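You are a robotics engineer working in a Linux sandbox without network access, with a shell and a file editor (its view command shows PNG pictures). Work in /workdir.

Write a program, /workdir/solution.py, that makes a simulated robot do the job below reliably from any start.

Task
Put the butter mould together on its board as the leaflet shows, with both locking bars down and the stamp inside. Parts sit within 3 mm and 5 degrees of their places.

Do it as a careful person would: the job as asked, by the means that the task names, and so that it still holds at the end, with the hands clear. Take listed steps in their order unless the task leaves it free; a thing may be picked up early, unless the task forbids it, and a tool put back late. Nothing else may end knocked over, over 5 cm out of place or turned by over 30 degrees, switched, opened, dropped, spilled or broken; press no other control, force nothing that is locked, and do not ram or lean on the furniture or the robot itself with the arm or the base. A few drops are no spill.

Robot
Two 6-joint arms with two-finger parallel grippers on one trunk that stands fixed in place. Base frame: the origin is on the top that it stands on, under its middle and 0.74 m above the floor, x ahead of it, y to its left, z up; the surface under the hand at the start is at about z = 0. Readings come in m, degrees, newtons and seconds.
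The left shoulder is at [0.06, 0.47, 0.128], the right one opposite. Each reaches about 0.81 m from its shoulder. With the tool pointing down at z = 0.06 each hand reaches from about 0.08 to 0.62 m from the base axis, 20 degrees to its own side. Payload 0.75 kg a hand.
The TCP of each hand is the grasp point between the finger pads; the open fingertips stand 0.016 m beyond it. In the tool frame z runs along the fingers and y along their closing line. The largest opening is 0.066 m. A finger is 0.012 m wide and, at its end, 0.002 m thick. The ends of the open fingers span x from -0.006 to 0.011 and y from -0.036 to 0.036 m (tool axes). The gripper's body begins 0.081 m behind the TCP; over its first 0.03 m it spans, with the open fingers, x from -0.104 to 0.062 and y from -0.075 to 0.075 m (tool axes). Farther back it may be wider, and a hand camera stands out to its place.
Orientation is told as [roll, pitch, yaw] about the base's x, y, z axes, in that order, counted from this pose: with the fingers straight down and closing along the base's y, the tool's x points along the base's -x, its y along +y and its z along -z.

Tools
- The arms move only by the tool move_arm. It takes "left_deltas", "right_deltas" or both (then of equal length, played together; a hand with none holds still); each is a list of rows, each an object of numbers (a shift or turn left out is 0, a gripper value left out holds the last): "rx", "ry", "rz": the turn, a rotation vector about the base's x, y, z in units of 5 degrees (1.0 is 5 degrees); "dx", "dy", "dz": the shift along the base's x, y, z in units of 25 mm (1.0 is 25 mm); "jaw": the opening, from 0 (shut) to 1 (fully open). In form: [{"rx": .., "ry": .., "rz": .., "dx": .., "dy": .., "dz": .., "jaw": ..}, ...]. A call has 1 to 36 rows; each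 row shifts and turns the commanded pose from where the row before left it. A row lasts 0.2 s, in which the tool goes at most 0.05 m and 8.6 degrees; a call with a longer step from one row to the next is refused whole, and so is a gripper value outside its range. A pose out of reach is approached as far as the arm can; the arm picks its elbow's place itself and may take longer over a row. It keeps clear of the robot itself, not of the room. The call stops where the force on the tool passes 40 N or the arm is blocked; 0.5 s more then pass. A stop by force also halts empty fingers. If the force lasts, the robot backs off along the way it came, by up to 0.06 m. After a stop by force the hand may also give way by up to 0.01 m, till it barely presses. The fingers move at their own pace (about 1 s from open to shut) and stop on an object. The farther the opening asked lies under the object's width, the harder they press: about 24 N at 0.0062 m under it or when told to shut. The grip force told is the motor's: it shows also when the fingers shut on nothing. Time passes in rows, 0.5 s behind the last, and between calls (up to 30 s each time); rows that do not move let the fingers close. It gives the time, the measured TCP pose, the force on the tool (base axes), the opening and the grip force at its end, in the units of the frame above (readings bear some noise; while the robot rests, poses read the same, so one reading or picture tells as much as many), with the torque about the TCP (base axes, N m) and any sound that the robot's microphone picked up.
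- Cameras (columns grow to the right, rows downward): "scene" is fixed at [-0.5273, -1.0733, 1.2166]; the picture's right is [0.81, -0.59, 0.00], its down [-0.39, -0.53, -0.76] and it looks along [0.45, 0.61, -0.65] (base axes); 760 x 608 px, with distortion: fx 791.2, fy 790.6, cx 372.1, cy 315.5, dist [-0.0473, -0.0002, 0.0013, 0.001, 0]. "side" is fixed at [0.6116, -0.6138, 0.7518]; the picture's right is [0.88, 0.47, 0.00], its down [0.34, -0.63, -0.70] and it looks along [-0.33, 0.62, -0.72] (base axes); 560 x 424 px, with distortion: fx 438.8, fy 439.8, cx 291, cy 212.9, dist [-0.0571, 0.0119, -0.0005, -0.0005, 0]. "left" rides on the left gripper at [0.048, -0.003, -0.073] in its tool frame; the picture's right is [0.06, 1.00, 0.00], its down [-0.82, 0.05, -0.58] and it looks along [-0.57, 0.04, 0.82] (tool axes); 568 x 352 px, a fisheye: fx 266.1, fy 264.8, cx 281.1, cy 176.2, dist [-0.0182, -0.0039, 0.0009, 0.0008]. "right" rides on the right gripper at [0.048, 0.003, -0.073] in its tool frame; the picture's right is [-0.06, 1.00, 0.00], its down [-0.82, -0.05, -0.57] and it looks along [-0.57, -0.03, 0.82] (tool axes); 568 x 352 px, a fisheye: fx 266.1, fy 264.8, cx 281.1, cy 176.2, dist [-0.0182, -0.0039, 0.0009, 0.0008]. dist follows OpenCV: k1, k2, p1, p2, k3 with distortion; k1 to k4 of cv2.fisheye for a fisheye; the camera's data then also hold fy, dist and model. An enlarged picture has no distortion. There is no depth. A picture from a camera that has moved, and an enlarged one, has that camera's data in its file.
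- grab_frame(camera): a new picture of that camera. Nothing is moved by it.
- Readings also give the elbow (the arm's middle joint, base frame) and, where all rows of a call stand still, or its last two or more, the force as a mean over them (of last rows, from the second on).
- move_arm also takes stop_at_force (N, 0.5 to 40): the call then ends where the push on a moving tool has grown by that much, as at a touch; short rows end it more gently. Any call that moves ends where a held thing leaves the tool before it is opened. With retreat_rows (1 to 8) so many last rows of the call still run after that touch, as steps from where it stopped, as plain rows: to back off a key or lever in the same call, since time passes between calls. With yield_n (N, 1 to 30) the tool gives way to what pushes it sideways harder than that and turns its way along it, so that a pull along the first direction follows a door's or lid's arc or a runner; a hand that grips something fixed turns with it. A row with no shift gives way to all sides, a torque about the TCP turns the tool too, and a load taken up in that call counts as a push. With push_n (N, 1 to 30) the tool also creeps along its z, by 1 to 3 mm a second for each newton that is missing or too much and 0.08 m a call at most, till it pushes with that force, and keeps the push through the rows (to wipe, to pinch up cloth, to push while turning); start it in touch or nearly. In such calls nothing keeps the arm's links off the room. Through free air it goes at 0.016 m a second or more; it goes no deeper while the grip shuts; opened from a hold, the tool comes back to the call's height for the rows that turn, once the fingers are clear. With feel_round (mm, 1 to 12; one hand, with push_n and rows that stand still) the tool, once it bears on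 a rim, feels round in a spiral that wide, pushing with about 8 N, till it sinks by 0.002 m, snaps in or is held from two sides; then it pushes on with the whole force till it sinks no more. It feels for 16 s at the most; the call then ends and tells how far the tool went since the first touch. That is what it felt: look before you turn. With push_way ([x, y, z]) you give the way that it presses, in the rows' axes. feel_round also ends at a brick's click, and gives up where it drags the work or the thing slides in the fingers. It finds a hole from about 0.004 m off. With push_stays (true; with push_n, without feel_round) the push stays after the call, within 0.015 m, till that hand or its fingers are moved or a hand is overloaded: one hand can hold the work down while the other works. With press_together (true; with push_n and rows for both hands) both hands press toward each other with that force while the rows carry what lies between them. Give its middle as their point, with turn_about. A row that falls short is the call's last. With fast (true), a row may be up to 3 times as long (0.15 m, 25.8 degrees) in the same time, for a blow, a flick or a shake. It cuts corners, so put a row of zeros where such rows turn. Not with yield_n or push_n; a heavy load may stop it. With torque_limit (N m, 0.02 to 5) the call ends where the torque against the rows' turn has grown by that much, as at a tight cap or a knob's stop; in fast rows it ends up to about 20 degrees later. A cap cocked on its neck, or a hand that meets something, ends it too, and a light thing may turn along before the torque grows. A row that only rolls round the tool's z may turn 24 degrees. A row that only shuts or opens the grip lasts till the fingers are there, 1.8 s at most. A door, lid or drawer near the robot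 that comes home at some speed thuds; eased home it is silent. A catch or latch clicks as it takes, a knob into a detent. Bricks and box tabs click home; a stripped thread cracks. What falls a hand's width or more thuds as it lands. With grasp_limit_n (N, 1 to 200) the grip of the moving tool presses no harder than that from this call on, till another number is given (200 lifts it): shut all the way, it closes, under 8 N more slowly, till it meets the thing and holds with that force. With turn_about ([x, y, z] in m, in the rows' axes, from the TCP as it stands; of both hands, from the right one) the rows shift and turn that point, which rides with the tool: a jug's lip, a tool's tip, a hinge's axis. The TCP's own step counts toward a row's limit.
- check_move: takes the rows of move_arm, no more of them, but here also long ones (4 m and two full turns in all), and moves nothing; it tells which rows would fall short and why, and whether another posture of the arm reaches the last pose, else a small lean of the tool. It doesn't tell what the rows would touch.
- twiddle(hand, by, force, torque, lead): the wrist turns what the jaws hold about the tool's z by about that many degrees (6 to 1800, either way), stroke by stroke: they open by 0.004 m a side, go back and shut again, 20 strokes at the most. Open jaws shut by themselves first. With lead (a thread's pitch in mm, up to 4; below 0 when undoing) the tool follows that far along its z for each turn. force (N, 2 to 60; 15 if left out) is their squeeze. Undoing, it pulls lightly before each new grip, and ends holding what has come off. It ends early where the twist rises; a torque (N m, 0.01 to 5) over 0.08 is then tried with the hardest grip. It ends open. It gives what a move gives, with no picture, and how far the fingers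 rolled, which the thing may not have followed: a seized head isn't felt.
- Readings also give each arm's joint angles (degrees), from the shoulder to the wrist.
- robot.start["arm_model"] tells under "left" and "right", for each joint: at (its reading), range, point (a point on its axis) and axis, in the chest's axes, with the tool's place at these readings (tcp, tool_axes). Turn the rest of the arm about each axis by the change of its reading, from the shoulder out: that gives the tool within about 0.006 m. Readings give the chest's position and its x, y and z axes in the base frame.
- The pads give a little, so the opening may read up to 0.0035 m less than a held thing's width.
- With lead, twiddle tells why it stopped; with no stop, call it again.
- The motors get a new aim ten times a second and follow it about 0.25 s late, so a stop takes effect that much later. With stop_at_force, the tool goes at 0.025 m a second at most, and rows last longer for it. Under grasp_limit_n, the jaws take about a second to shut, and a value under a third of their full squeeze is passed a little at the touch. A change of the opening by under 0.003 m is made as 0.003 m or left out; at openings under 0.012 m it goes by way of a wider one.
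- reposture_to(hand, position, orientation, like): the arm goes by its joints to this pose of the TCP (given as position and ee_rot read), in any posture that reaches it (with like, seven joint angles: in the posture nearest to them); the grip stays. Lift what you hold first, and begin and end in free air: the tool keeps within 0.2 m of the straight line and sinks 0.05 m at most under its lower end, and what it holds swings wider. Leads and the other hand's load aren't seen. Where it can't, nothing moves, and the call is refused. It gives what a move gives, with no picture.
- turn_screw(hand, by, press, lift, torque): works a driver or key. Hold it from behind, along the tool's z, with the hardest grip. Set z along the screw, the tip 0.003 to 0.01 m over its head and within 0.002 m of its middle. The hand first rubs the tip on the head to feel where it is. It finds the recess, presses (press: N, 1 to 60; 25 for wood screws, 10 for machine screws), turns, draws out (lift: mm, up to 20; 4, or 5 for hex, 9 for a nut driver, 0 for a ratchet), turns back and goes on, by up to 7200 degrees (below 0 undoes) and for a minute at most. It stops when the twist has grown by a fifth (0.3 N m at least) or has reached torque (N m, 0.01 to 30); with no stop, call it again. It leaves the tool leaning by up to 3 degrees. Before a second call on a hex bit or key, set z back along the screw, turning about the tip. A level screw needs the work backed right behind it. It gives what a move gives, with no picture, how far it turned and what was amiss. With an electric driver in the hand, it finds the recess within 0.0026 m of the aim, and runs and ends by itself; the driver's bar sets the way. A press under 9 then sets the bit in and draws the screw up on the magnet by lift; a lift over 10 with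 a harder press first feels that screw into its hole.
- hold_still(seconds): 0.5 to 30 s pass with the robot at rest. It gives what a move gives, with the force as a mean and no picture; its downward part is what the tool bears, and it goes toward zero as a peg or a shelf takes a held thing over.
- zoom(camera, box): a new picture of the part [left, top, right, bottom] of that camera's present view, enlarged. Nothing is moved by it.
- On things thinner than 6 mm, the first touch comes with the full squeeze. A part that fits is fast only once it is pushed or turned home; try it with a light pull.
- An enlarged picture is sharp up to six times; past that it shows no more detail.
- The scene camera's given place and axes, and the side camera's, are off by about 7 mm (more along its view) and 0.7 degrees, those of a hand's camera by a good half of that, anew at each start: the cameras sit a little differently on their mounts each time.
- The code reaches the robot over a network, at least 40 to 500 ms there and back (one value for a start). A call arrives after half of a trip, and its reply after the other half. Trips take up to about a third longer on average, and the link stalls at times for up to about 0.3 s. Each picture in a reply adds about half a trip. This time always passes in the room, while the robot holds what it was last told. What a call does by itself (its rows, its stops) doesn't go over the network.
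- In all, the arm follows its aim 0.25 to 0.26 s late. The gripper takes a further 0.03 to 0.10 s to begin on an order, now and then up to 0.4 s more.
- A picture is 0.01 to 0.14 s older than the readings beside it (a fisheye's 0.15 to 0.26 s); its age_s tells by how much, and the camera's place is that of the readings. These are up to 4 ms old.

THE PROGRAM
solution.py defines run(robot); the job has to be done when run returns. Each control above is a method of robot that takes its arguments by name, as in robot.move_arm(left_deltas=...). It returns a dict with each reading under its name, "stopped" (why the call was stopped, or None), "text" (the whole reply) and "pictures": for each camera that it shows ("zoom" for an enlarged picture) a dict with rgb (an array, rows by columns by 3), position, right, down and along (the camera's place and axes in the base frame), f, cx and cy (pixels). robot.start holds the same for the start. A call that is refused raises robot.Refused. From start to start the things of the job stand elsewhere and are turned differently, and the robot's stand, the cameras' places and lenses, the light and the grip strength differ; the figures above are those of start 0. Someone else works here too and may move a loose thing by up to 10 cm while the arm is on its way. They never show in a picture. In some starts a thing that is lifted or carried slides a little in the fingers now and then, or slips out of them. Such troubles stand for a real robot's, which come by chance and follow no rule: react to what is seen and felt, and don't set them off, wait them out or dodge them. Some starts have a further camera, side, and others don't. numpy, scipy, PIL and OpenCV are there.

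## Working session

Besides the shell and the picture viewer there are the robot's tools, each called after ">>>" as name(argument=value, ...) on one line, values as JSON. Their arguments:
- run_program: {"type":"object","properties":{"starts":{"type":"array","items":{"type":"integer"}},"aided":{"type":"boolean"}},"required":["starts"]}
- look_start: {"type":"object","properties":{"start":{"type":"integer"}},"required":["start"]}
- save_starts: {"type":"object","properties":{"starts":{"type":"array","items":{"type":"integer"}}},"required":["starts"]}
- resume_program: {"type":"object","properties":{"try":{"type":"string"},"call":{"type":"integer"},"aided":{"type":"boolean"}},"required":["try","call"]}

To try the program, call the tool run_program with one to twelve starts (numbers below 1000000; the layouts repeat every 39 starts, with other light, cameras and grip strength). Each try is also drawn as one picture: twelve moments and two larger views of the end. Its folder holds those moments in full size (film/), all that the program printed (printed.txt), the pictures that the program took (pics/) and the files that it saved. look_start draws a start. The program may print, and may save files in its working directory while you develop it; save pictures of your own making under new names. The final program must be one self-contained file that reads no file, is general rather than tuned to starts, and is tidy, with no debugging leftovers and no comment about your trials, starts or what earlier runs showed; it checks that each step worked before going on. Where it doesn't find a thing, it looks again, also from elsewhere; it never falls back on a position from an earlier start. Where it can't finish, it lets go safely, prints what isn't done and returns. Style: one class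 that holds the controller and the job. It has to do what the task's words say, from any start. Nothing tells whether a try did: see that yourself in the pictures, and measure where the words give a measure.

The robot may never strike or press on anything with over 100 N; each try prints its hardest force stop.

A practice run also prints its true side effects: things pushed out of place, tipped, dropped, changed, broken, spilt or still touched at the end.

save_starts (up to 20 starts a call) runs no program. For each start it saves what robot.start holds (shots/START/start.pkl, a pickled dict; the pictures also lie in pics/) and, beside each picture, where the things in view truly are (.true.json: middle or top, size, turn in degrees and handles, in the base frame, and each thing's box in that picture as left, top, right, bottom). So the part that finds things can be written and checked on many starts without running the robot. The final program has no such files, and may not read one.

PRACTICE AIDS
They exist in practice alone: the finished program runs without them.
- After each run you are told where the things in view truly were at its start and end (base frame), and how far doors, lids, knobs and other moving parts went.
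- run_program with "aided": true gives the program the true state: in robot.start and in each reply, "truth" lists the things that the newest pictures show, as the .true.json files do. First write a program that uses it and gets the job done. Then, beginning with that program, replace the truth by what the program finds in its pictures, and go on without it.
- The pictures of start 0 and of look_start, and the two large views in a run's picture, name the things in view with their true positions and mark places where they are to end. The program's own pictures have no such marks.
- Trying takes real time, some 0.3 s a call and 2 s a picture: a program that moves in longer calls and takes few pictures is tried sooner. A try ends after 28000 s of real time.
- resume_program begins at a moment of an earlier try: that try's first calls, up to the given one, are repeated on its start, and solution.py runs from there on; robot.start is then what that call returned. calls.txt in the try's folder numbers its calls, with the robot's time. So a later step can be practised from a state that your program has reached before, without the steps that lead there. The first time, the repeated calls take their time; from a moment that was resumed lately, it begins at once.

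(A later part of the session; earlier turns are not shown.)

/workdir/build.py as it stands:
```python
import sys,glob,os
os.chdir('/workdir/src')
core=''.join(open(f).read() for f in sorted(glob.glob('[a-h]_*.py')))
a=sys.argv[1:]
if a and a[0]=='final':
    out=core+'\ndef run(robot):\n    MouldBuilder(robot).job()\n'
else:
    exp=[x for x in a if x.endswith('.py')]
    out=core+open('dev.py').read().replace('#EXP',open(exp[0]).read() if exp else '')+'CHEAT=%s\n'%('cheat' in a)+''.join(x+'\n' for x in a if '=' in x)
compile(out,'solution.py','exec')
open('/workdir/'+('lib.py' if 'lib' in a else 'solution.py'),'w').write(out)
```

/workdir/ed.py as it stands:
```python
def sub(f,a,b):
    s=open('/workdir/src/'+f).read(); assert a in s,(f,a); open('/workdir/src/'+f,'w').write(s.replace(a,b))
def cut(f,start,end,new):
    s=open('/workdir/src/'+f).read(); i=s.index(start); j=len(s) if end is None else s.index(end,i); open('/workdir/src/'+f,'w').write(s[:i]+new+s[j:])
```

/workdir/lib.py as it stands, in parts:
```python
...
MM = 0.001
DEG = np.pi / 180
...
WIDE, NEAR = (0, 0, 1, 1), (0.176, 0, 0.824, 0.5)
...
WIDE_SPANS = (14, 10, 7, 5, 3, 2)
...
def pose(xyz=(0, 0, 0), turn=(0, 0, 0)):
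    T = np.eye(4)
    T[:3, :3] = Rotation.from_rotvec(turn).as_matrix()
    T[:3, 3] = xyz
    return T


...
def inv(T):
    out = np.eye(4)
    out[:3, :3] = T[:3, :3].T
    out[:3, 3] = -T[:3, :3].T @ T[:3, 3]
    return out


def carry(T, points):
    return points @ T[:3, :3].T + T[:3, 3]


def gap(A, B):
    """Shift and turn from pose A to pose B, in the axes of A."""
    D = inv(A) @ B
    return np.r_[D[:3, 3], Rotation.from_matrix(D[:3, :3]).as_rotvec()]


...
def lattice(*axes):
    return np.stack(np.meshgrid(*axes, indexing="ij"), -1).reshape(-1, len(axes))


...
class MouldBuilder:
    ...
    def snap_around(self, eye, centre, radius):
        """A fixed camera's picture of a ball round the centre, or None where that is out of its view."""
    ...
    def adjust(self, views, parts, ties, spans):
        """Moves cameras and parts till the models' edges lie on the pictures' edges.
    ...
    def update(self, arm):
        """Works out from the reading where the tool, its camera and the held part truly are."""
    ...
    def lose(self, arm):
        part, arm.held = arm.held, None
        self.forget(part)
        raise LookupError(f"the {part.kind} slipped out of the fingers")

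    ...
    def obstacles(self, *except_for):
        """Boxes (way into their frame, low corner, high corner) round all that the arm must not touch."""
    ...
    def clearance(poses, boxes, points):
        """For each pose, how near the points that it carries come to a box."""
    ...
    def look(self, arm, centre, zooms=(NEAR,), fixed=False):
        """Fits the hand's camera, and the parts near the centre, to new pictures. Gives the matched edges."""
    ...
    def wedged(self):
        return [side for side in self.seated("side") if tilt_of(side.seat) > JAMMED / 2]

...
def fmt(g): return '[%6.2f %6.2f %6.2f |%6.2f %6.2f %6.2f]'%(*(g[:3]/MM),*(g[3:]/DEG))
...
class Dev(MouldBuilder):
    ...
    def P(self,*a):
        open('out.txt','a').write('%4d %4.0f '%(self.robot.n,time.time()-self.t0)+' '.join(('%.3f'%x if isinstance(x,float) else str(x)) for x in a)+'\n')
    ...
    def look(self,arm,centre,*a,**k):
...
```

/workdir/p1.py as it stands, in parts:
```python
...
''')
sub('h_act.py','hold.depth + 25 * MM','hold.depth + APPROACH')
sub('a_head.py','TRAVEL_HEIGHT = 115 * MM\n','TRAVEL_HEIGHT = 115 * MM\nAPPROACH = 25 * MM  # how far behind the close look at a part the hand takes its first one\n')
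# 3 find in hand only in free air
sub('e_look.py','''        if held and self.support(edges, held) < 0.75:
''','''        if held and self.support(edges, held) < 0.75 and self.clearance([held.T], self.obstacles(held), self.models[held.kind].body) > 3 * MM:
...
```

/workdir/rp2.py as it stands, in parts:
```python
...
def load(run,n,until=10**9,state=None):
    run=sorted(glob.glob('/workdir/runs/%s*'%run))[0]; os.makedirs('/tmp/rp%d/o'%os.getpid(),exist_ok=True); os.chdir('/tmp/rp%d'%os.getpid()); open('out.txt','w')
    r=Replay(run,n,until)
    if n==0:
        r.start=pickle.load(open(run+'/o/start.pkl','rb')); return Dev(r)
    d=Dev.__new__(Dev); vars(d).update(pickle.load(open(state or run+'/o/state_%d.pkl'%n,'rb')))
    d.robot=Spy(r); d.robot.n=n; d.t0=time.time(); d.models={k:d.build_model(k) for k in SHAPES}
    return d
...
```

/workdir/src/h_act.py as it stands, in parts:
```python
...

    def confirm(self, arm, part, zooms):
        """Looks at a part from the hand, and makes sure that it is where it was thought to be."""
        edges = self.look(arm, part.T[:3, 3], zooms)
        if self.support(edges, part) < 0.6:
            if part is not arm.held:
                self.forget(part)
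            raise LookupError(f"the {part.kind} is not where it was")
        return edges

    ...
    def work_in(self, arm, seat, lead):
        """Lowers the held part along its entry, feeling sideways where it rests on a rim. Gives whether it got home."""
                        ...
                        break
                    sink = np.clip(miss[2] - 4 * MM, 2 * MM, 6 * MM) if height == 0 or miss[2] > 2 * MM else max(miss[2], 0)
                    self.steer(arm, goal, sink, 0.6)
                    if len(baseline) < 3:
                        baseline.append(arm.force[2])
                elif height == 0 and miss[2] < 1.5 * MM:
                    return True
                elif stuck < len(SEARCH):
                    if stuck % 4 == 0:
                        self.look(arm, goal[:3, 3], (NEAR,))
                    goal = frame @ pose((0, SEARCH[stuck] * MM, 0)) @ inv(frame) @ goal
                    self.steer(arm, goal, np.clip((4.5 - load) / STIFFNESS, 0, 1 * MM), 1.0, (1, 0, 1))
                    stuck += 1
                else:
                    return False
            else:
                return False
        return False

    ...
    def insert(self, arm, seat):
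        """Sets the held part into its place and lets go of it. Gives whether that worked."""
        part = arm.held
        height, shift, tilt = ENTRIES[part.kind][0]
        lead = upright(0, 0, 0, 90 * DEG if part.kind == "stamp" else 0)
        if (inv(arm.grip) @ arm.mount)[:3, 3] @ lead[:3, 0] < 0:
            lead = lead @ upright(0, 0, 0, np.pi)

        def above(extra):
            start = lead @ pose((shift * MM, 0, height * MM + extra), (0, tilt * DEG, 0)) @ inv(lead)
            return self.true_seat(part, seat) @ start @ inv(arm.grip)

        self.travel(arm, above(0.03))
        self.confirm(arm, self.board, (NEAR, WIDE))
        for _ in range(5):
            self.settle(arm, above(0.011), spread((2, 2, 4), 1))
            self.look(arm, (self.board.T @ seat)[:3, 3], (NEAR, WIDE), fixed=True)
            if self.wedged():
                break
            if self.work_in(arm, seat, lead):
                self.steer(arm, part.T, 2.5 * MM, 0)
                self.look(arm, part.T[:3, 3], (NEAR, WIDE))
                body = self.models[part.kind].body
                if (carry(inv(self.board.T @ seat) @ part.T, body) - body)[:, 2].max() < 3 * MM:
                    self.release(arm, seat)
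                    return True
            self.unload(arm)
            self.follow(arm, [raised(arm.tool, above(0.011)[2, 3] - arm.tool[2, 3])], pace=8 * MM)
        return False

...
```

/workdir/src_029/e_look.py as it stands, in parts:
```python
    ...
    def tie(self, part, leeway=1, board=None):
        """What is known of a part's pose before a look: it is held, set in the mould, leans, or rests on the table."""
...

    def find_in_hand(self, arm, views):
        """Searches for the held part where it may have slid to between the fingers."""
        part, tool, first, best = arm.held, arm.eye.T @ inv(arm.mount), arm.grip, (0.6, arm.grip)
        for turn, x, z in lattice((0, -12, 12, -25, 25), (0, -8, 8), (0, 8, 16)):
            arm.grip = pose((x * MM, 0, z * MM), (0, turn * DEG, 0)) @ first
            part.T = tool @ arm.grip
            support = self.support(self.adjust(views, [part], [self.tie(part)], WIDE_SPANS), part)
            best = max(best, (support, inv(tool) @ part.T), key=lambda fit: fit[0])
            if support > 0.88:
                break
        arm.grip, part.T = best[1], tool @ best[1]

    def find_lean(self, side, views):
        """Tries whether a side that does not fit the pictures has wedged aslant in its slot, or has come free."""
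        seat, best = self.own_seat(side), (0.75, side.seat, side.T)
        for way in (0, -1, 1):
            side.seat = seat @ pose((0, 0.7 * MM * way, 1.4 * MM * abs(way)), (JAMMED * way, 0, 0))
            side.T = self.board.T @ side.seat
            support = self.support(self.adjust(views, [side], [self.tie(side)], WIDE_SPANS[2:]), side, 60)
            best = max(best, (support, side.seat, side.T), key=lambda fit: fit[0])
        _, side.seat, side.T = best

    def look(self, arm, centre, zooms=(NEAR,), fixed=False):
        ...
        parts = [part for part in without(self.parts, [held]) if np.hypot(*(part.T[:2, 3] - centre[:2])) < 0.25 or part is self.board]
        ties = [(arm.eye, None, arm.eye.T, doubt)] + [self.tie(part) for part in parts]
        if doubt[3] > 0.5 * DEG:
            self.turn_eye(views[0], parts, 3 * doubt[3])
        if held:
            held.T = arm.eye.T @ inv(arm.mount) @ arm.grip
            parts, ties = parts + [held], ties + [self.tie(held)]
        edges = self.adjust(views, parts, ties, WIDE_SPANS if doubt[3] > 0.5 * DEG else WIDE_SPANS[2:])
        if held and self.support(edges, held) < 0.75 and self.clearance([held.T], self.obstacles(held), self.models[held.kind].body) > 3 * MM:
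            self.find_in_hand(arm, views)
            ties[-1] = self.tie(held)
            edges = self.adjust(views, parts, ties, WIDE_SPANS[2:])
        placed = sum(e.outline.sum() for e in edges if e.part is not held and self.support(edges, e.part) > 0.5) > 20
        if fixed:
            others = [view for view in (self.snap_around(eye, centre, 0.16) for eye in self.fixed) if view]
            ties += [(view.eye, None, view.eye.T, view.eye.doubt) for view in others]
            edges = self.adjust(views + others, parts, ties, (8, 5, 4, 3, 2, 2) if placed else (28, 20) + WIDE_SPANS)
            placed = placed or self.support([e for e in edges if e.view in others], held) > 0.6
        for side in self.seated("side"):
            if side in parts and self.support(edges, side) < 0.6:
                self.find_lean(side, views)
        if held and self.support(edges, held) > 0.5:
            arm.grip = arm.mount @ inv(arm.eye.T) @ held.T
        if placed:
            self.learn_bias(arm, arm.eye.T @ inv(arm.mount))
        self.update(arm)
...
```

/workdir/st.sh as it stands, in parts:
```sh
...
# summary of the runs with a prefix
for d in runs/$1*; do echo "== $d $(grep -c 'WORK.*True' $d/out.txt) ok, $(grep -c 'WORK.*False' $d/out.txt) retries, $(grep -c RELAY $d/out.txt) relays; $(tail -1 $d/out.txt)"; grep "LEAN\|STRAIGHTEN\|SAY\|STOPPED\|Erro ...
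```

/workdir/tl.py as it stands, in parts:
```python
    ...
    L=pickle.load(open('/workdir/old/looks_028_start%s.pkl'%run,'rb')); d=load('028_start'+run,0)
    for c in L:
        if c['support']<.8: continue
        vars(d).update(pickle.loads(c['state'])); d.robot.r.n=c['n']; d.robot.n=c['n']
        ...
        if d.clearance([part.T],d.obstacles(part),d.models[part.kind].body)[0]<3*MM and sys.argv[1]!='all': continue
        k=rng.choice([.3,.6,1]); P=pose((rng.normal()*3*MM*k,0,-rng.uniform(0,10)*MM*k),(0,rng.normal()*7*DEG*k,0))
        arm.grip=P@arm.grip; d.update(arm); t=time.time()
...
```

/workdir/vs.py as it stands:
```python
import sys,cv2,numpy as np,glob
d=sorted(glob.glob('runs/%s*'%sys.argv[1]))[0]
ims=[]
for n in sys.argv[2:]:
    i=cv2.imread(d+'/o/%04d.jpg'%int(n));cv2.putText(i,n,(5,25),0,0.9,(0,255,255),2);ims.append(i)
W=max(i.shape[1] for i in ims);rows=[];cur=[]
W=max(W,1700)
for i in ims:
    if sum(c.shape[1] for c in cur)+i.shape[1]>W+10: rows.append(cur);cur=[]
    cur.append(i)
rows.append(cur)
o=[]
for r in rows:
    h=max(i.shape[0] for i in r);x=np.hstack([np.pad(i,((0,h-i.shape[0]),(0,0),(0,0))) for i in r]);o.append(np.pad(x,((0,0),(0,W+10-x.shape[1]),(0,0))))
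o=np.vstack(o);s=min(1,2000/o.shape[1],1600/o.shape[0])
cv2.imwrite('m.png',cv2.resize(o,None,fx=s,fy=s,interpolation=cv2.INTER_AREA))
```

```bash
cd /workdir && python3 - <<'E'
from ed import *
cut('e_look.py',"    def find_in_hand(self, arm, views):","    def find_lean(",'''    def find_in_hand(self, arm, views, edges, enough):
        """Searches between the fingers for a held part that fits the pictures badly. Gives whether it had slid."""
        part, tool, first = arm.held, arm.eye.T @ inv(arm.mount), arm.grip
        present = best = (max(self.support(edges, part) + 0.05, 0.7), first, part.T)
        free = self.clearance([part.T], self.obstacles(part), self.models[part.kind].body)[0] > 3 * MM
        for turn, x, z in lattice((0, -7, 7, -16, 16), (0, -5, 5, -11, 11), (0, 6, -5, 13, 21)) if free else ():
            if best[0] < enough:
                arm.grip = pose((x * MM, 0, z * MM), (0, turn * DEG, 0)) @ first
                part.T = tool @ arm.grip
                support = self.support(self.adjust(views, [part], [self.tie(part)], WIDE_SPANS), part)
                best = max(best, (support - abs(turn) / 400, inv(tool) @ part.T, part.T), key=lambda fit: fit[0])
        _, arm.grip, part.T = best
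        return best is not present

''')
sub('e_look.py','''        if held and self.support(edges, held) < 0.75 and self.clearance([held.T], self.obstacles(held), self.models[held.kind].body) > 3 * MM:
            self.find_in_hand(arm, views)
            ties[-1] = self.tie(held)
            edges = self.adjust(views, parts, ties, WIDE_SPANS[2:])
''','''        if held and self.find_in_hand(arm, views, edges, 0.8):
            ties[-1] = self.tie(held)
            edges = self.adjust(views, parts, ties, WIDE_SPANS[2:])
''')
sub('e_look.py','''            ties += [(view.eye, None, view.eye.T, view.eye.doubt) for view in others]
            edges = self.adjust(views + others, parts, ties, (8, 5, 4, 3, 2, 2) if placed else (28, 20) + WIDE_SPANS)
''','''            ties = [(view.eye, None, view.eye.T, view.eye.doubt) for view in others] + ties
            edges = self.adjust(views + others, parts, ties, (8, 5, 4, 3, 2, 2) if placed else (28, 20) + WIDE_SPANS)
            if held and self.find_in_hand(arm, views + others, edges, 0.9):
                ties[-1] = self.tie(held)
                edges = self.adjust(views + others, parts, ties, WIDE_SPANS[2:])
''')
E
sed -i "s/        if c\['support'\]<.8: continue/        if c['support']<.8 or (sys.argv[1]=='fixed' and not c['fixed']): continue/; s/^        k=rng.choice(\[.3,.6,1\]); /        k=rng.choice([.3,.6,1,1.5]); /; s/-rng.uniform(0,10)/-rng.uniform(-2,10)/; s/rng.normal()\*7\*DEG/rng.normal()*5*DEG/; s/    for c in L:/    for c in L*(2 if sys.argv[1]=='fixed' else 1):/" tl.py
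python3 build.py lib; export OMP_NUM_THREADS=1; python3 tl.py fixed 122 132 133 134 > a.txt & python3 tl.py fixed 135 136 137 152 > b.txt; wait; cat a.txt b.txt
```

```text
133 31 side fixed 2 [ -0.48   0.00  -4.74 |  0.00 -17.99   0.00] err 39.8 sup 0.47 (was 0.96)
70 bad 1 bad & sup>.75 0 time 1.330609771183559
135 332 stamp fixed 2 [ -0.60   0.00  -1.73 |  0.00   1.36   0.00] err 3.3 sup 0.90 (was 0.93)
135 332 stamp fixed 2 [  4.37   0.00  -5.48 |  0.00   9.01   0.00] err 3.3 sup 0.92 (was 0.93)
152 30 side fixed 2 [ -2.13   0.00   1.40 |  0.00  -9.81   0.00] err 16.5 sup 0.55 (was 0.97)
64 bad 3 bad & sup>.75 2 time 0.9355156570672989
```

```bash
cd /workdir && awk '$1>=440 && $1<=510' runs/028_start152/out.txt | cut -c1-190 | grep -v "step" ; python3 vs.py 028_start152 466 
```

```text
 441  859   look r 2 d [  0.25  -0.16  -0.06 | -0.09   0.01  -0.06]  en1.00 bo1.00 st0.96 si0.88 en0.92 ba1.00 ba0.98 si0.98
 441  859 PLAN stamp left lean 8>8 up [ 0. -0.  1.] [ 0.  0. 73.] from [0.44  0.185] to [ 0.227 -0.02   0.022] 
 446  868   look l 1 d [ -0.59  -0.15  -2.41 | -0.25   0.30  -0.03]  bo1.00 st0.97 en0.25 ba0.96
 448  870   look l 1 d [  0.10  -0.04  -0.17 |  0.04   0.02  -0.00]  bo1.00 st0.98
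 454  878   look l 2 d [  0.07   0.01   0.16 | -0.05  -0.01   0.01] grip [  0.50   0.92   0.43 |  0.00  -0.47   0.89] bo1.00 st*0.95 ba1.00
 458  885   look l 2 d [  0.51  -1.35   1.30 | -0.15   0.35   0.15] grip [  0.61   0.63   0.02 |  0.61  -0.45  -0.93] en0.95 bo1.00 si0.99 en0.91 ba0.97 ba0.81 si1.00 st*0.81
 466  902   look l 4 d [ -0.81   0.11   0.49 | -0.04  -0.19  -0.19] grip [  1.41   5.66   0.76 |  4.26  -1.17   0.72] en0.98 bo0.98 si0.98 en0.89 ba0.76 ba0.77 si0.98 st*0.48
 499  970 WORK stamp True calls 33
 502  975   look l 2 d [ -0.33  -0.35  -0.79 | -0.24  -0.01  -0.04] grip [ -1.40  -0.01   0.40 |  0.56   1.10  -1.55] en0.97 bo1.00 si0.60 en1.00 ba0.98 ba0.93 si0.50 st*0.68
 502  975 RELEASE [ -2.79  -0.83   0.34 |  0.01   1.63  -1.23] [-1.1  1.4  6.8] board [227.6 -20.1]
 507  985   look l 2 d [  0.21   0.47   0.17 |  0.08  -0.03   0.04]  en0.98 bo1.00 st0.97 si0.99 en1.00 ba0.98 ba0.85 si1.00
 507  985 SAY The mould is put together.
 510  992 END sim 629.100 robot wall 871.999
```

View /workdir/m.png

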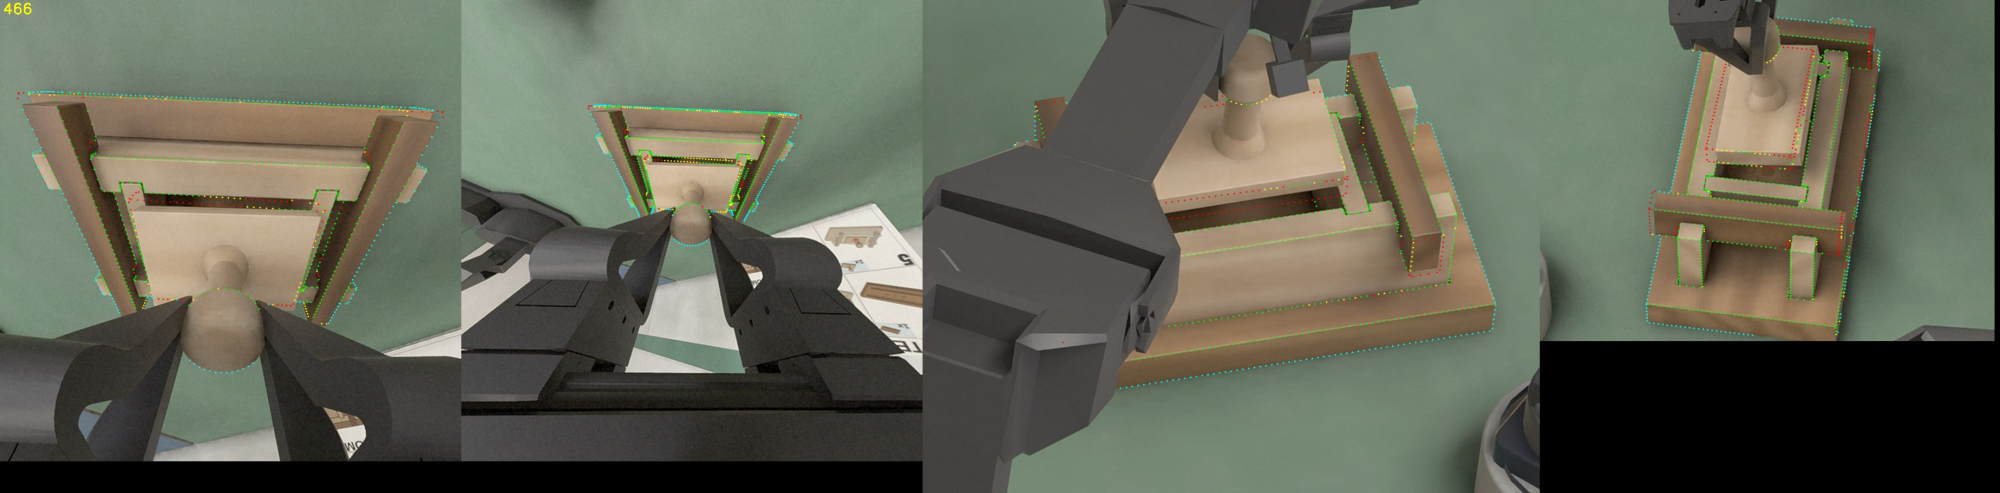

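```bash
cd /workdir && cat > tl2.py <<'E'
from rp2 import *
import sys
for run in sys.argv[1:]:
    L=pickle.load(open('/workdir/old/looks_028_start%s.pkl'%run,'rb')); d=load('028_start'+run,0)
    for c in L:
        if c['support']>.9 and not (run=='135' and c['n']==332): continue
        vars(d).update(pickle.loads(c['state'])); d.robot.r.n=c['n']; d.robot.n=c['n']
        arm=d.arms[c['arm']=='right']; part=arm.held; t=time.time(); g0=arm.grip
        free=d.clearance([part.T],d.obstacles(part),d.models[part.kind].body)[0]
        e=d.look(arm,c['centre'],c['zooms'],c['fixed'])
        B=d.models[part.kind].body; err=np.linalg.norm(carry(arm.grip,B)-carry(c['grip'],B),axis=1).max()/MM; s=d.support(e,part)
        if err>.8 or (s<.8 and free>3*MM): print(run,d.robot.n,part.kind,'fixed' if c['fixed'] else '',fmt(gap(g0,arm.grip)),'diff %.1f sup %.2f (was %.2f) %.1fs'%(err,s,c['support'],time.time()-t),flush=True); os.system('cp o/%04d.jpg /workdir/old/%s_%d.jpg'%(d.robot.n,run,d.robot.n))
E
export OMP_NUM_THREADS=1; python3 tl2.py 122 132 133 134 > a.txt & python3 tl2.py 135 136 137 152 > b.txt; wait; cat a.txt b.txt
```

```text
122 122 end  [  0.09  -0.25  -0.31 | -0.21   0.01   0.11] diff 0.0 sup 0.80 (was 0.80) 0.4s
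122 218 end  [  0.16  -0.10  -0.00 | -0.16  -0.92   0.07] diff 0.0 sup 0.80 (was 0.80) 0.4s
122 225 end fixed [ -0.58   0.04   0.75 | -0.00   0.83  -0.19] diff 0.0 sup 0.78 (was 0.78) 9.6s
122 427 bar  [  0.05   0.01   0.17 |  0.01  -0.25  -0.01] diff 0.0 sup 0.74 (was 0.75) 3.9s
133 387 bar  [  0.16   0.04   0.20 | -0.03  -0.25  -0.03] diff 0.0 sup 0.75 (was 0.75) 0.4s
135 286 bar  [  0.67  -0.13  -2.55 |  0.08  -1.54   0.01] diff 0.1 sup 0.77 (was 0.77) 4.1s
136 29 side  [  0.19  -0.03  -7.08 |  0.33  -0.57  -0.22] diff 3.3 sup 0.85 (was 0.85) 0.4s
152 181 side  [ -0.48  -1.52  -0.08 |  0.46  -0.12   0.12] diff 0.0 sup 0.59 (was 0.59) 4.2s
152 466 stamp fixed [ -0.05  -0.58   0.23 | -0.65   0.09   1.02] diff 7.4 sup 0.79 (was 0.48) 11.3s
```

```bash
cd /workdir && python3 - <<'E'
import glob,re,numpy as np
v=[]
for f in sorted(glob.glob('runs/02[1-8]*/out.txt')+glob.glob('runs/03*/out.txt')):
    for l in open(f):
        m=re.search(r'look (\w) 1 d \[(.*?)\|.*grip.* (\w\w)\*([\d.]+)',l)
        if m:
            b=re.search(r'bo([\d.]+)',l); b=float(b[1]) if b else 0; v.append(b)
            if b<.85: print(f[5:17],l[:210].strip())
print(len(v))
E
sed -n '/ 43[0-9] /,/ 480 /p' runs/025_start117/out.txt | cut -c1-150 | head -50
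```

```text
021_start102 266  550   look r 1 d [ -0.51   0.01  -0.62 | -0.19   0.12   0.11] grip [  0.82   0.48   1.10 |  0.75  -1.86  -0.07] en0.96 bo0.76 si1.00 ba1.00 si0.86 ba*1.00
021_start102 282  578   look r 1 d [ -0.03   0.03  -0.19 | -0.06  -0.01   0.01] grip [  0.04  -0.01  -0.02 | -0.00  -0.19   0.00] en0.96 bo0.75 si0.92 ba0.95 si0.80 ba*0.76
021_start46/ 268  539   look l 1 d [  0.00   0.00   0.00 |  0.00   0.00   0.00] grip [ -0.05  -0.01  -0.07 |  0.02   0.03  -0.00] bo0.45 en0.62 si0.21 si0.07 en*0.98
021_start46/ 273  548   look l 1 d [ -0.44  -0.38   0.12 | -0.01   0.10  -0.01] grip [  0.52  -0.11  -0.00 |  0.13   0.08  -0.62] bo0.75 en0.47 si0.00 si0.11 en*0.96
025_start117 514 1043   look l 1 d [ -0.40  -0.34  -1.42 | -0.20   0.14  -0.02] grip [  0.00   0.00   0.00 |  0.00   0.00   0.00] en0.32 en0.28 si0.33 si0.18 ba0.71 bo0.00 ba0.40 st*0.46
025_start117 519 1056   look l 1 d [  0.01   0.15  -0.74 | -0.01   0.01   0.03] grip [ -0.32   0.31  -0.75 |  0.38   0.04   1.99] en0.28 en0.24 si0.19 si0.47 ba0.64 bo0.00 ba0.35 st*0.51
025_start117 524 1069   look l 1 d [ -0.00   0.28  -0.38 |  0.03   0.01   0.04] grip [  0.17   0.91  -0.20 |  0.88  -0.09  -0.33] en0.24 en0.36 si0.33 si0.32 ba0.66 bo0.00 ba0.26 st*0.66
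025_start117 527 1077   look l 1 d [ -0.01   0.10  -0.58 | -0.03   0.03   0.03] grip [  0.00   0.00   0.00 |  0.00   0.00   0.00] en0.16 en0.33 si0.31 si0.19 ba0.59 bo0.00 ba0.18 st*0.47
025_start117 531 1087   look l 1 d [ -0.04   0.05  -0.26 | -0.01   0.01   0.03] grip [  0.00   0.00   0.00 |  0.00   0.00   0.00] en0.12 en0.32 si0.27 si0.13 ba0.68 bo0.00 ba0.22 st*0.49
025_start117 536 1100   look l 1 d [  0.00   0.00   0.00 |  0.00   0.00   0.00] grip [  0.00   0.00   0.00 |  0.00   0.00   0.00] en0.22 en0.15 si0.20 si0.27 ba0.22 bo0.00 ba0.18 st*0.29
025_start117 539 1107   look l 1 d [  0.00   0.00   0.00 |  0.00   0.00   0.00] grip [  0.00   0.00   0.00 |  0.00   0.00   0.00] en0.18 en0.24 si0.30 si0.29 ba0.93 bo0.00 ba0.19 st*0.33
028_start122 310  587   look r 1 d [  0.20  -0.09  -0.16 | -0.05  -0.01   0.01] grip [  1.40   0.01   0.23 | -0.03  -2.92   0.15] en0.73 si0.29 ba0.91 bo0.80 si0.14 ba*0.90
028_start122 315  597   look r 1 d [ -0.13   0.15   0.28 |  0.00   0.08   0.01] grip [ -0.05   0.03   0.44 | -0.05  -3.30  -0.21] en0.61 si0.87 ba1.00 bo0.83 si0.11 ba*0.94
028_start122 320  605   look r 1 d [ -0.11   0.08   0.21 |  0.01   0.05  -0.00] grip [ -0.04  -0.00  -0.05 | -0.01  -0.20   0.02] en0.67 si0.33 ba1.00 bo0.80 si0.83 ba*0.94
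89
 177  430   look r 2 d [  0.11  -0.52   0.68 |  0.03  -0.10  -0.07] grip [  0.70  -0.03  -0.50 |  0.04  -0.60  -0.05] si0.99 si0.99 ba0.99 bo1.00 en*1
 177  430 RELEASE [  0.78   0.56  -0.53 |  0.17  -0.70  -0.60] [-0.9 -1.6  8.6] board [277.4   7.6]
 182  438   look r 2 d [ -0.44   0.34  -0.14 |  0.06   0.12  -0.00]  en1.00 en1.00 si0.96 si0.99 bo1.00
 182  438 PLAN end right lean 16>16 up [-0. -0.  1.] [ 0.  0. 38.] from [ 0.285 -0.202] to [0.269 0.063 0.022] 
 185  442   look r 1 d [  0.92   1.60   1.72 | -0.03  -0.07  -0.16]  en1.00 en1.00 si0.95 si1.00 ba0.98 bo1.00 ba1.00
 187  445   look r 1 d [ -0.21  -0.16  -0.14 | -0.02   0.02  -0.02]  en1.00 si0.93 si1.00 ba1.00 bo1.00 ba1.00
 193  454   look r 2 d [  0.07  -0.17   0.49 |  0.03  -0.03  -0.01] grip [  0.33   0.18  -0.17 | -0.10   0.14   0.00] si1.00 si0.96 ba1.00 bo1.00 ba1.
 198  472   look r 2 d [  2.50  -0.51  -3.05 | -0.11  -0.25   0.41] grip [  2.26  -0.06 -17.06 |  0.15  -3.04  -0.02] en0.94 si1.00 si0.96 bo1.00 en*0
 204  482   look r 4 d [ -0.08   0.04   0.18 | -0.02   0.03   0.06] grip [  1.91  -0.08  -0.84 | -0.15  -6.21  -0.21] en0.96 si0.96 si0.95 bo1.00 en*0
 204  482    step end to 58.500 [  0.95   0.25  72.44 |  0.01   0.86  -0.79] load 0.0 
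 205  484    step end to 58.500 [ -1.24  -1.79  66.24 | -0.11   3.18  -0.74] load 0.0 
 206  485    step end to 58.500 [ -1.04  -1.82  66.23 | -0.11   3.08  -0.73] load -0.1 
 207  486    step end to 58.500 [ -2.83  -1.31  62.39 | -0.13   3.98  -0.54] load 0.0 
 208  487    step end to 58.500 [ -2.72  -1.15  62.32 |  0.26   4.59  -0.51] load 0.2 
 209  489    step end to 58.500 [ -3.46  -2.54  60.87 |  0.05   5.08  -0.52] load 0.5 
 210  490    step end to 58.500 [ -3.00  -1.23  59.37 |  0.24   5.19  -0.42] load 0.4 
 211  492    step end to 58.500 [ -3.15  -2.17  54.72 | -0.16   5.58  -0.43] load 0.9 
 212  493    step end to 58.500 [ -3.76  -3.59  57.29 |  0.03   6.30  -0.45] load 0.9 
 213  494    step end to 58.500 [ -3.71  -3.90  57.99 |  0.03   6.30  -0.45] load -0.5 
 213  494    step end to 53.500 [ -3.71  -3.90  57.99 |  0.03   6.30  -0.45] load -0.5 
 214  496    step end to 53.500 [ -3.35  -3.45  56.59 |  0.03   6.30  -0.45] load 1.5 
 215  497    step end to 53.500 [ -3.51  -2.92  54.87 |  0.29   7.02   0.02] load 1.2 
 216  501    step end to 53.500 [ -3.50  -2.82  54.87 |  0.29   7.02   0.02] load 1.5 
 217  502    step end to 53.500 [ -3.27  -2.56  54.76 |  0.39   7.02   0.03] load 2.7 
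 218  504    step end to 53.500 [ -2.82  -2.23  53.16 |  0.38   7.02   0.03] load 0.6 
 219  506    step end to 53.500 [ -1.52  -1.93  48.56 |  0.22   7.01  -0.46] load 5.2 
 220  507   look r 1 d [ -0.22  -0.29  -0.33 | -0.03   0.05  -0.00] grip [ -0.21   0.08   0.23 |  0.16   0.39   0.12] en1.00 si0.30 si1.00 bo1.00 en*1
 221  509    step end to 53.500 [ -2.33  -2.41  48.47 |  0.35   7.45  -0.63] load 5.0 stuck 1
 222  511    step end to 53.500 [ -2.23  -2.30  48.37 |  0.36   7.45  -0.64] load 4.6 stuck 2
 223  512    step end to 53.500 [ -2.23  -2.30  48.37 |  0.36   7.45  -0.64] load 4.9 stuck 3
 224  513    step end to 53.500 [ -2.13  -2.32  48.37 |  0.36   7.45  -0.64] load 5.1 stuck 4
 225  515   look r 1 d [  0.02   0.03  -0.08 |  0.02  -0.00   0.01] grip [ -0.17  -0.00  -0.04 |  0.00   0.14   0.01] en0.98 si0.29 si1.00 bo1.00 en*1
 226  517    step end to 53.500 [ -2.21  -2.22  48.17 |  0.38   7.58  -0.52] load 4.8 stuck 5
 227  519    step end to 53.500 [ -1.34  -1.83  47.24 |  0.45   7.38  -0.19] load 4.7 stuck 6
 228  520    step end to 53.500 [ -0.48  -0.67  45.71 |  0.65   7.28  -0.16] load 4.4 stuck 7
 229  522    step end to 53.500 [ -0.47  -0.56  45.61 |  0.65   7.28  -0.17] load 3.8 stuck 8
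 230  523   look r 1 d [ -0.03  -0.03   0.10 | -0.01   0.02  -0.00] grip [ -0.58   0.01   0.73 | -0.01   0.90  -0.06] en0.97 si0.26 si1.00 bo1.00 en*0
 231  526    step end to 53.500 [ -0.96  -0.57  46.41 |  0.63   8.19  -0.29] load 3.3 stuck 9
 232  528    step end to 53.500 [ -1.00  -0.62  46.22 |  0.54   8.20  -0.33] load 4.9 stuck 10
 233  530    step end to 53.500 [ -1.69  -1.58  46.51 |  0.05   8.01   0.64] load 2.4 stuck 11
 233  530    step end to 50 [ -1.69  -1.58  46.51 |  0.05   8.01   0.64] load 2.4 
 234  532    step end to 50 [ -1.48  -2.08  37.51 | -0.57   7.87   0.69] load 0.5 
 235  534    step end to 50 [ -0.79  -1.93  46.89 | -0.15   7.09   0.70] load 0.1 
 236  536    step end to 50 [ -0.48  -1.85  46.10 | -0.24   7.09   0.68] load -0.2 
 236  536    step end to 45 [ -0.48  -1.85  46.10 | -0.24   7.09   0.68] load -0.2 
 237  538    step end to 45 [  0.23  -2.44  31.29 | -1.12   7.45   0.18] load -0.7 
 238  540    step end to 45 [  1.39   0.22  50.19 |  0.61   6.49   0.17] load -1.4 
 239  542    step end to 45 [  1.68  -0.53  43.16 |  0.01   6.88   0.02] load -0.1 
 239  542    step end to 36 [  1.68  -0.53  43.16 |  0.01   6.88   0.02] load -0.1 
 240  544    step end to 36 [  3.57  -0.25  35.06 | -0.47   4.73   0.05] load 0.8 
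```

```bash
cd /workdir && python3 - <<'E'
import glob,re,numpy as np
for pat in ('025','028','031'):
  n=0;bad=[]
  for f in sorted(glob.glob('runs/%s*/out.txt'%pat)):
    last=None
    for l in open(f):
        m=re.search(r'step (\w+) to [\d.]+ \[(.*?)\|',l)
        if m:
            z=float(m[2].split()[2]); n+=1
            if last is not None and z>last+2.5: bad.append((f[14:17],l.split()[0],round(z-last,1)))
            last=z
        else: last=None
  print(pat,n,bad)
E
python3 - <<'E'
import sys; sys.path.insert(0,'/workdir')
from ed import *
sub('h_act.py','''                    if stuck % 4 == 0:
                        self.look(arm, goal[:3, 3], (NEAR,))
''','''                    if stuck % 4 == 0 and self.support(self.look(arm, goal[:3, 3], (NEAR,)), self.board) < 0.5:
                        return False
''')
sub('h_act.py','''            self.look(arm, (self.board.T @ seat)[:3, 3], (NEAR, WIDE), fixed=True)
            if self.wedged():
                break
            if self.work_in(arm, seat, lead):
''','''            edges = self.confirm(arm, self.board, (NEAR, WIDE), fixed=True)
            if self.wedged():
                break
            if self.support(edges, part) > 0.65 and self.work_in(arm, seat, lead):
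''')
sub('h_act.py','''    def confirm(self, arm, part, zooms):''','''    def confirm(self, arm, part, zooms, fixed=False):''')
sub('h_act.py','''        edges = self.look(arm, part.T[:3, 3], zooms)
        if self.support(edges, part) < 0.6:''','''        edges = self.look(arm, part.T[:3, 3], zooms, fixed)
        if self.support(edges, part) < 0.6:''')
E
```

```text
025 2341 [('117', '212', 2.6), ('117', '235', 9.4), ('117', '238', 18.9), ('119', '137', 2.7), ('121', '44', 3.0), ('125', '52', 2.7), ('127', '457', 5.1)]
028 2148 [('134', '234', 2.8), ('136', '81', 2.6), ('153', '190', 2.9)]
031 163 [('154', '411', 4.8)]
```

```bash
cd /workdir && python3 - <<'E'
from ed import *
sub('e_look.py',"others = [view for view in (self.snap_around(eye, centre, 0.16) for eye in self.fixed) if view]","others = list(filter(None, [self.snap_around(eye, held.T[:3, 3] * [1, 1, 0.5], 0.16) for eye in self.fixed]))")
E
sed -n '/    def look/,$p' src/e_look.py; awk '$1>=405 && $1<=413' runs/031_start154/out.txt | cut -c1-150;  awk '$1>=405 && $1<=413' runs/031_start154/sends.txt
```

```text
    def look(self, arm, centre, zooms=(NEAR,), fixed=False):
        """Fits the hand's camera, and the parts near the centre, to new pictures. Gives the matched edges."""
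        views, held, doubt = [self.snap(arm.eye, shares) for shares in zooms], arm.held, arm.eye.doubt
        parts = [part for part in without(self.parts, [held]) if np.hypot(*(part.T[:2, 3] - centre[:2])) < 0.25 or part is self.board]
        ties = [(arm.eye, None, arm.eye.T, doubt)] + [self.tie(part) for part in parts]
        if doubt[3] > 0.5 * DEG:
            self.turn_eye(views[0], parts, 3 * doubt[3])
        if held:
            held.T = arm.eye.T @ inv(arm.mount) @ arm.grip
            parts, ties = parts + [held], ties + [self.tie(held)]
        edges = self.adjust(views, parts, ties, WIDE_SPANS if doubt[3] > 0.5 * DEG else WIDE_SPANS[2:])
        if held and self.find_in_hand(arm, views, edges, 0.8):
            ties[-1] = self.tie(held)
            edges = self.adjust(views, parts, ties, WIDE_SPANS[2:])
        placed = sum(e.outline.sum() for e in edges if e.part is not held and self.support(edges, e.part) > 0.5) > 20
        if fixed:
            others = list(filter(None, [self.snap_around(eye, held.T[:3, 3] * [1, 1, 0.5], 0.16) for eye in self.fixed]))
            ties = [(view.eye, None, view.eye.T, view.eye.doubt) for view in others] + ties
            edges = self.adjust(views + others, parts, ties, (8, 5, 4, 3, 2, 2) if placed else (28, 20) + WIDE_SPANS)
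            if held and self.find_in_hand(arm, views + others, edges, 0.9):
                ties[-1] = self.tie(held)
                edges = self.adjust(views + others, parts, ties, WIDE_SPANS[2:])
            placed = placed or self.support([e for e in edges if e.view in others], held) > 0.6
        for side in self.seated("side"):
            if side in parts and self.support(edges, side) < 0.6:
                self.find_lean(side, views)
        if held and self.support(edges, held) > 0.5:
            arm.grip = arm.mount @ inv(arm.eye.T) @ held.T
        if placed:
            self.learn_bias(arm, arm.eye.T @ inv(arm.mount))
        self.update(arm)
        return edges

 405  669    step end to 53.500 [ -1.23   0.19  53.97 |  0.19   6.86   0.18] load -2.0 
 405  669    step end to 50 [ -1.23   0.19  53.97 |  0.19   6.86   0.18] load -2.0 
 406  671    step end to 50 [ -1.65  -0.29  52.97 | -0.01   6.95   0.22] load -0.4 
 407  672    step end to 50 [  0.05   0.22  49.15 | -0.10   6.75   0.15] load -0.3 
 408  674    step end to 50 [  1.43   0.15  46.95 | -0.09   6.65   0.15] load -0.3 
 408  674    step end to 45 [  1.43   0.15  46.95 | -0.09   6.65   0.15] load -0.3 
 409  676    step end to 45 [  1.48   0.06  46.06 | -0.10   6.75   0.15] load -1.2 
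 410  677    step end to 45 [  1.73   0.04  41.67 | -0.00   6.86   0.04] load 0.2 
 410  677    step end to 36 [  1.73   0.04  41.67 | -0.00   6.86   0.04] load 0.2 
 411  679    step end to 36 [  1.12   0.44  46.45 | -0.10   4.75   0.14] load -1.2 
 412  681    step end to 36 [  0.83   0.28  40.89 |  0.20   2.46   0.19] load -2.0 
 413  683    step end to 36 [  0.15   0.28  38.88 | -0.01   0.55   0.11] load -1.1 
405 r 1 0.03 0.05 -0.04 -0.07 -0.15 0.05 272.6 49.1 115.6 -1.9 -2.9 -1.6 0.0108
406 r 1 -0.04 0.07 0.08 0.26 -0.17 -0.15 272.3 49.5 114.6 1.5 4.9 0.0 0.0108
407 r 1 -0.11 -0.01 0.71 0.05 -0.48 -0.09 272.7 47.9 110.8 1.6 4.1 0.1 0.0108
408 r 1 -0.03 -0.14 0.65 -0.01 -0.41 -0.06 272.5 46.6 108.6 2.1 4.6 0.1 0.0108
409 r 1 -0.01 -0.06 0.3 0.05 -0.33 -0.05 272.4 46.5 107.7 1.4 4.0 -0.8 0.0108
410 r 1 0.03 0.0 0.87 -0.06 -1.01 0.08 272.3 46.2 103.3 0.8 3.6 0.6 0.0108
411 r 1 0.22 1.91 -4.59 -0.71 4.69 0.53 272.9 48.1 108.2 -0.6 -3.9 -0.8 0.0108
412 r 1 0.45 2.29 -3.27 -1.12 3.04 0.71 272.7 49.9 102.7 -1.6 -4.2 -1.6 0.0108
413 r 1 0.19 2.23 -3.8 -0.44 3.44 0.45 273.0 51.8 100.7 -2.1 -4.6 -0.7 0.0108
```

```bash
cd /workdir && cat > src/dev_exp11.py <<'E'
_follow=Dev.follow
def follow(self,arm,tools,opening=None,pace=15*MM):
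    if not hasattr(self,'rng'):
        self.rng=np.random.default_rng(int(os.getcwd().split('start')[-1].split('_')[0])); self.drops=0
    if arm.held and pace==45*MM and self.drops<DROPS and self.rng.random()<PDROP and len(tools)>4:
        self.drops+=1; k=max(3,int(len(tools)*self.rng.uniform(*SPAN))); rf=self.rows_for
        def rows_for(moves):
            rows=rf(moves); rows[max(len(rows)-4,0)]['jaw']=1.0; return rows
        self.rows_for=rows_for
        try: _follow(self,arm,tools[:k],opening,pace)
        finally: del self.rows_for
        self.P('DROP',arm.held.kind,k,len(tools),'board frame',np.round(carry(inv(self.board.T),arm.held.T[:3,3])*1000)); self.lose(arm)
    _follow(self,arm,tools,opening,pace)
Dev.follow=follow
DROPS=4; PDROP=0.5; SPAN=(0.2,0.85)
E
sed -i 's/grep "LEAN/grep "DROP\\|DRAG\\|LEAN/; s/\\|STOPPED\\|Error\\|FORGET/\\|Error/' st.sh; python3 build.py dev_exp11.py SETBACKS=16; cat st.sh
```

```text
#!/bin/bash
# summary of the runs with a prefix
for d in runs/$1*; do echo "== $d $(grep -c 'WORK.*True' $d/out.txt) ok, $(grep -c 'WORK.*False' $d/out.txt) retries, $(grep -c RELAY $d/out.txt) relays; $(tail -1 $d/out.txt)"; grep "DROP\|DRAG\|LEAN\|STRAIGHTEN\|SAY\|Error\|WORK.*False" $d/out.txt | grep -v "put together"| cut -c1-170 | head -${2:-8}; done
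```

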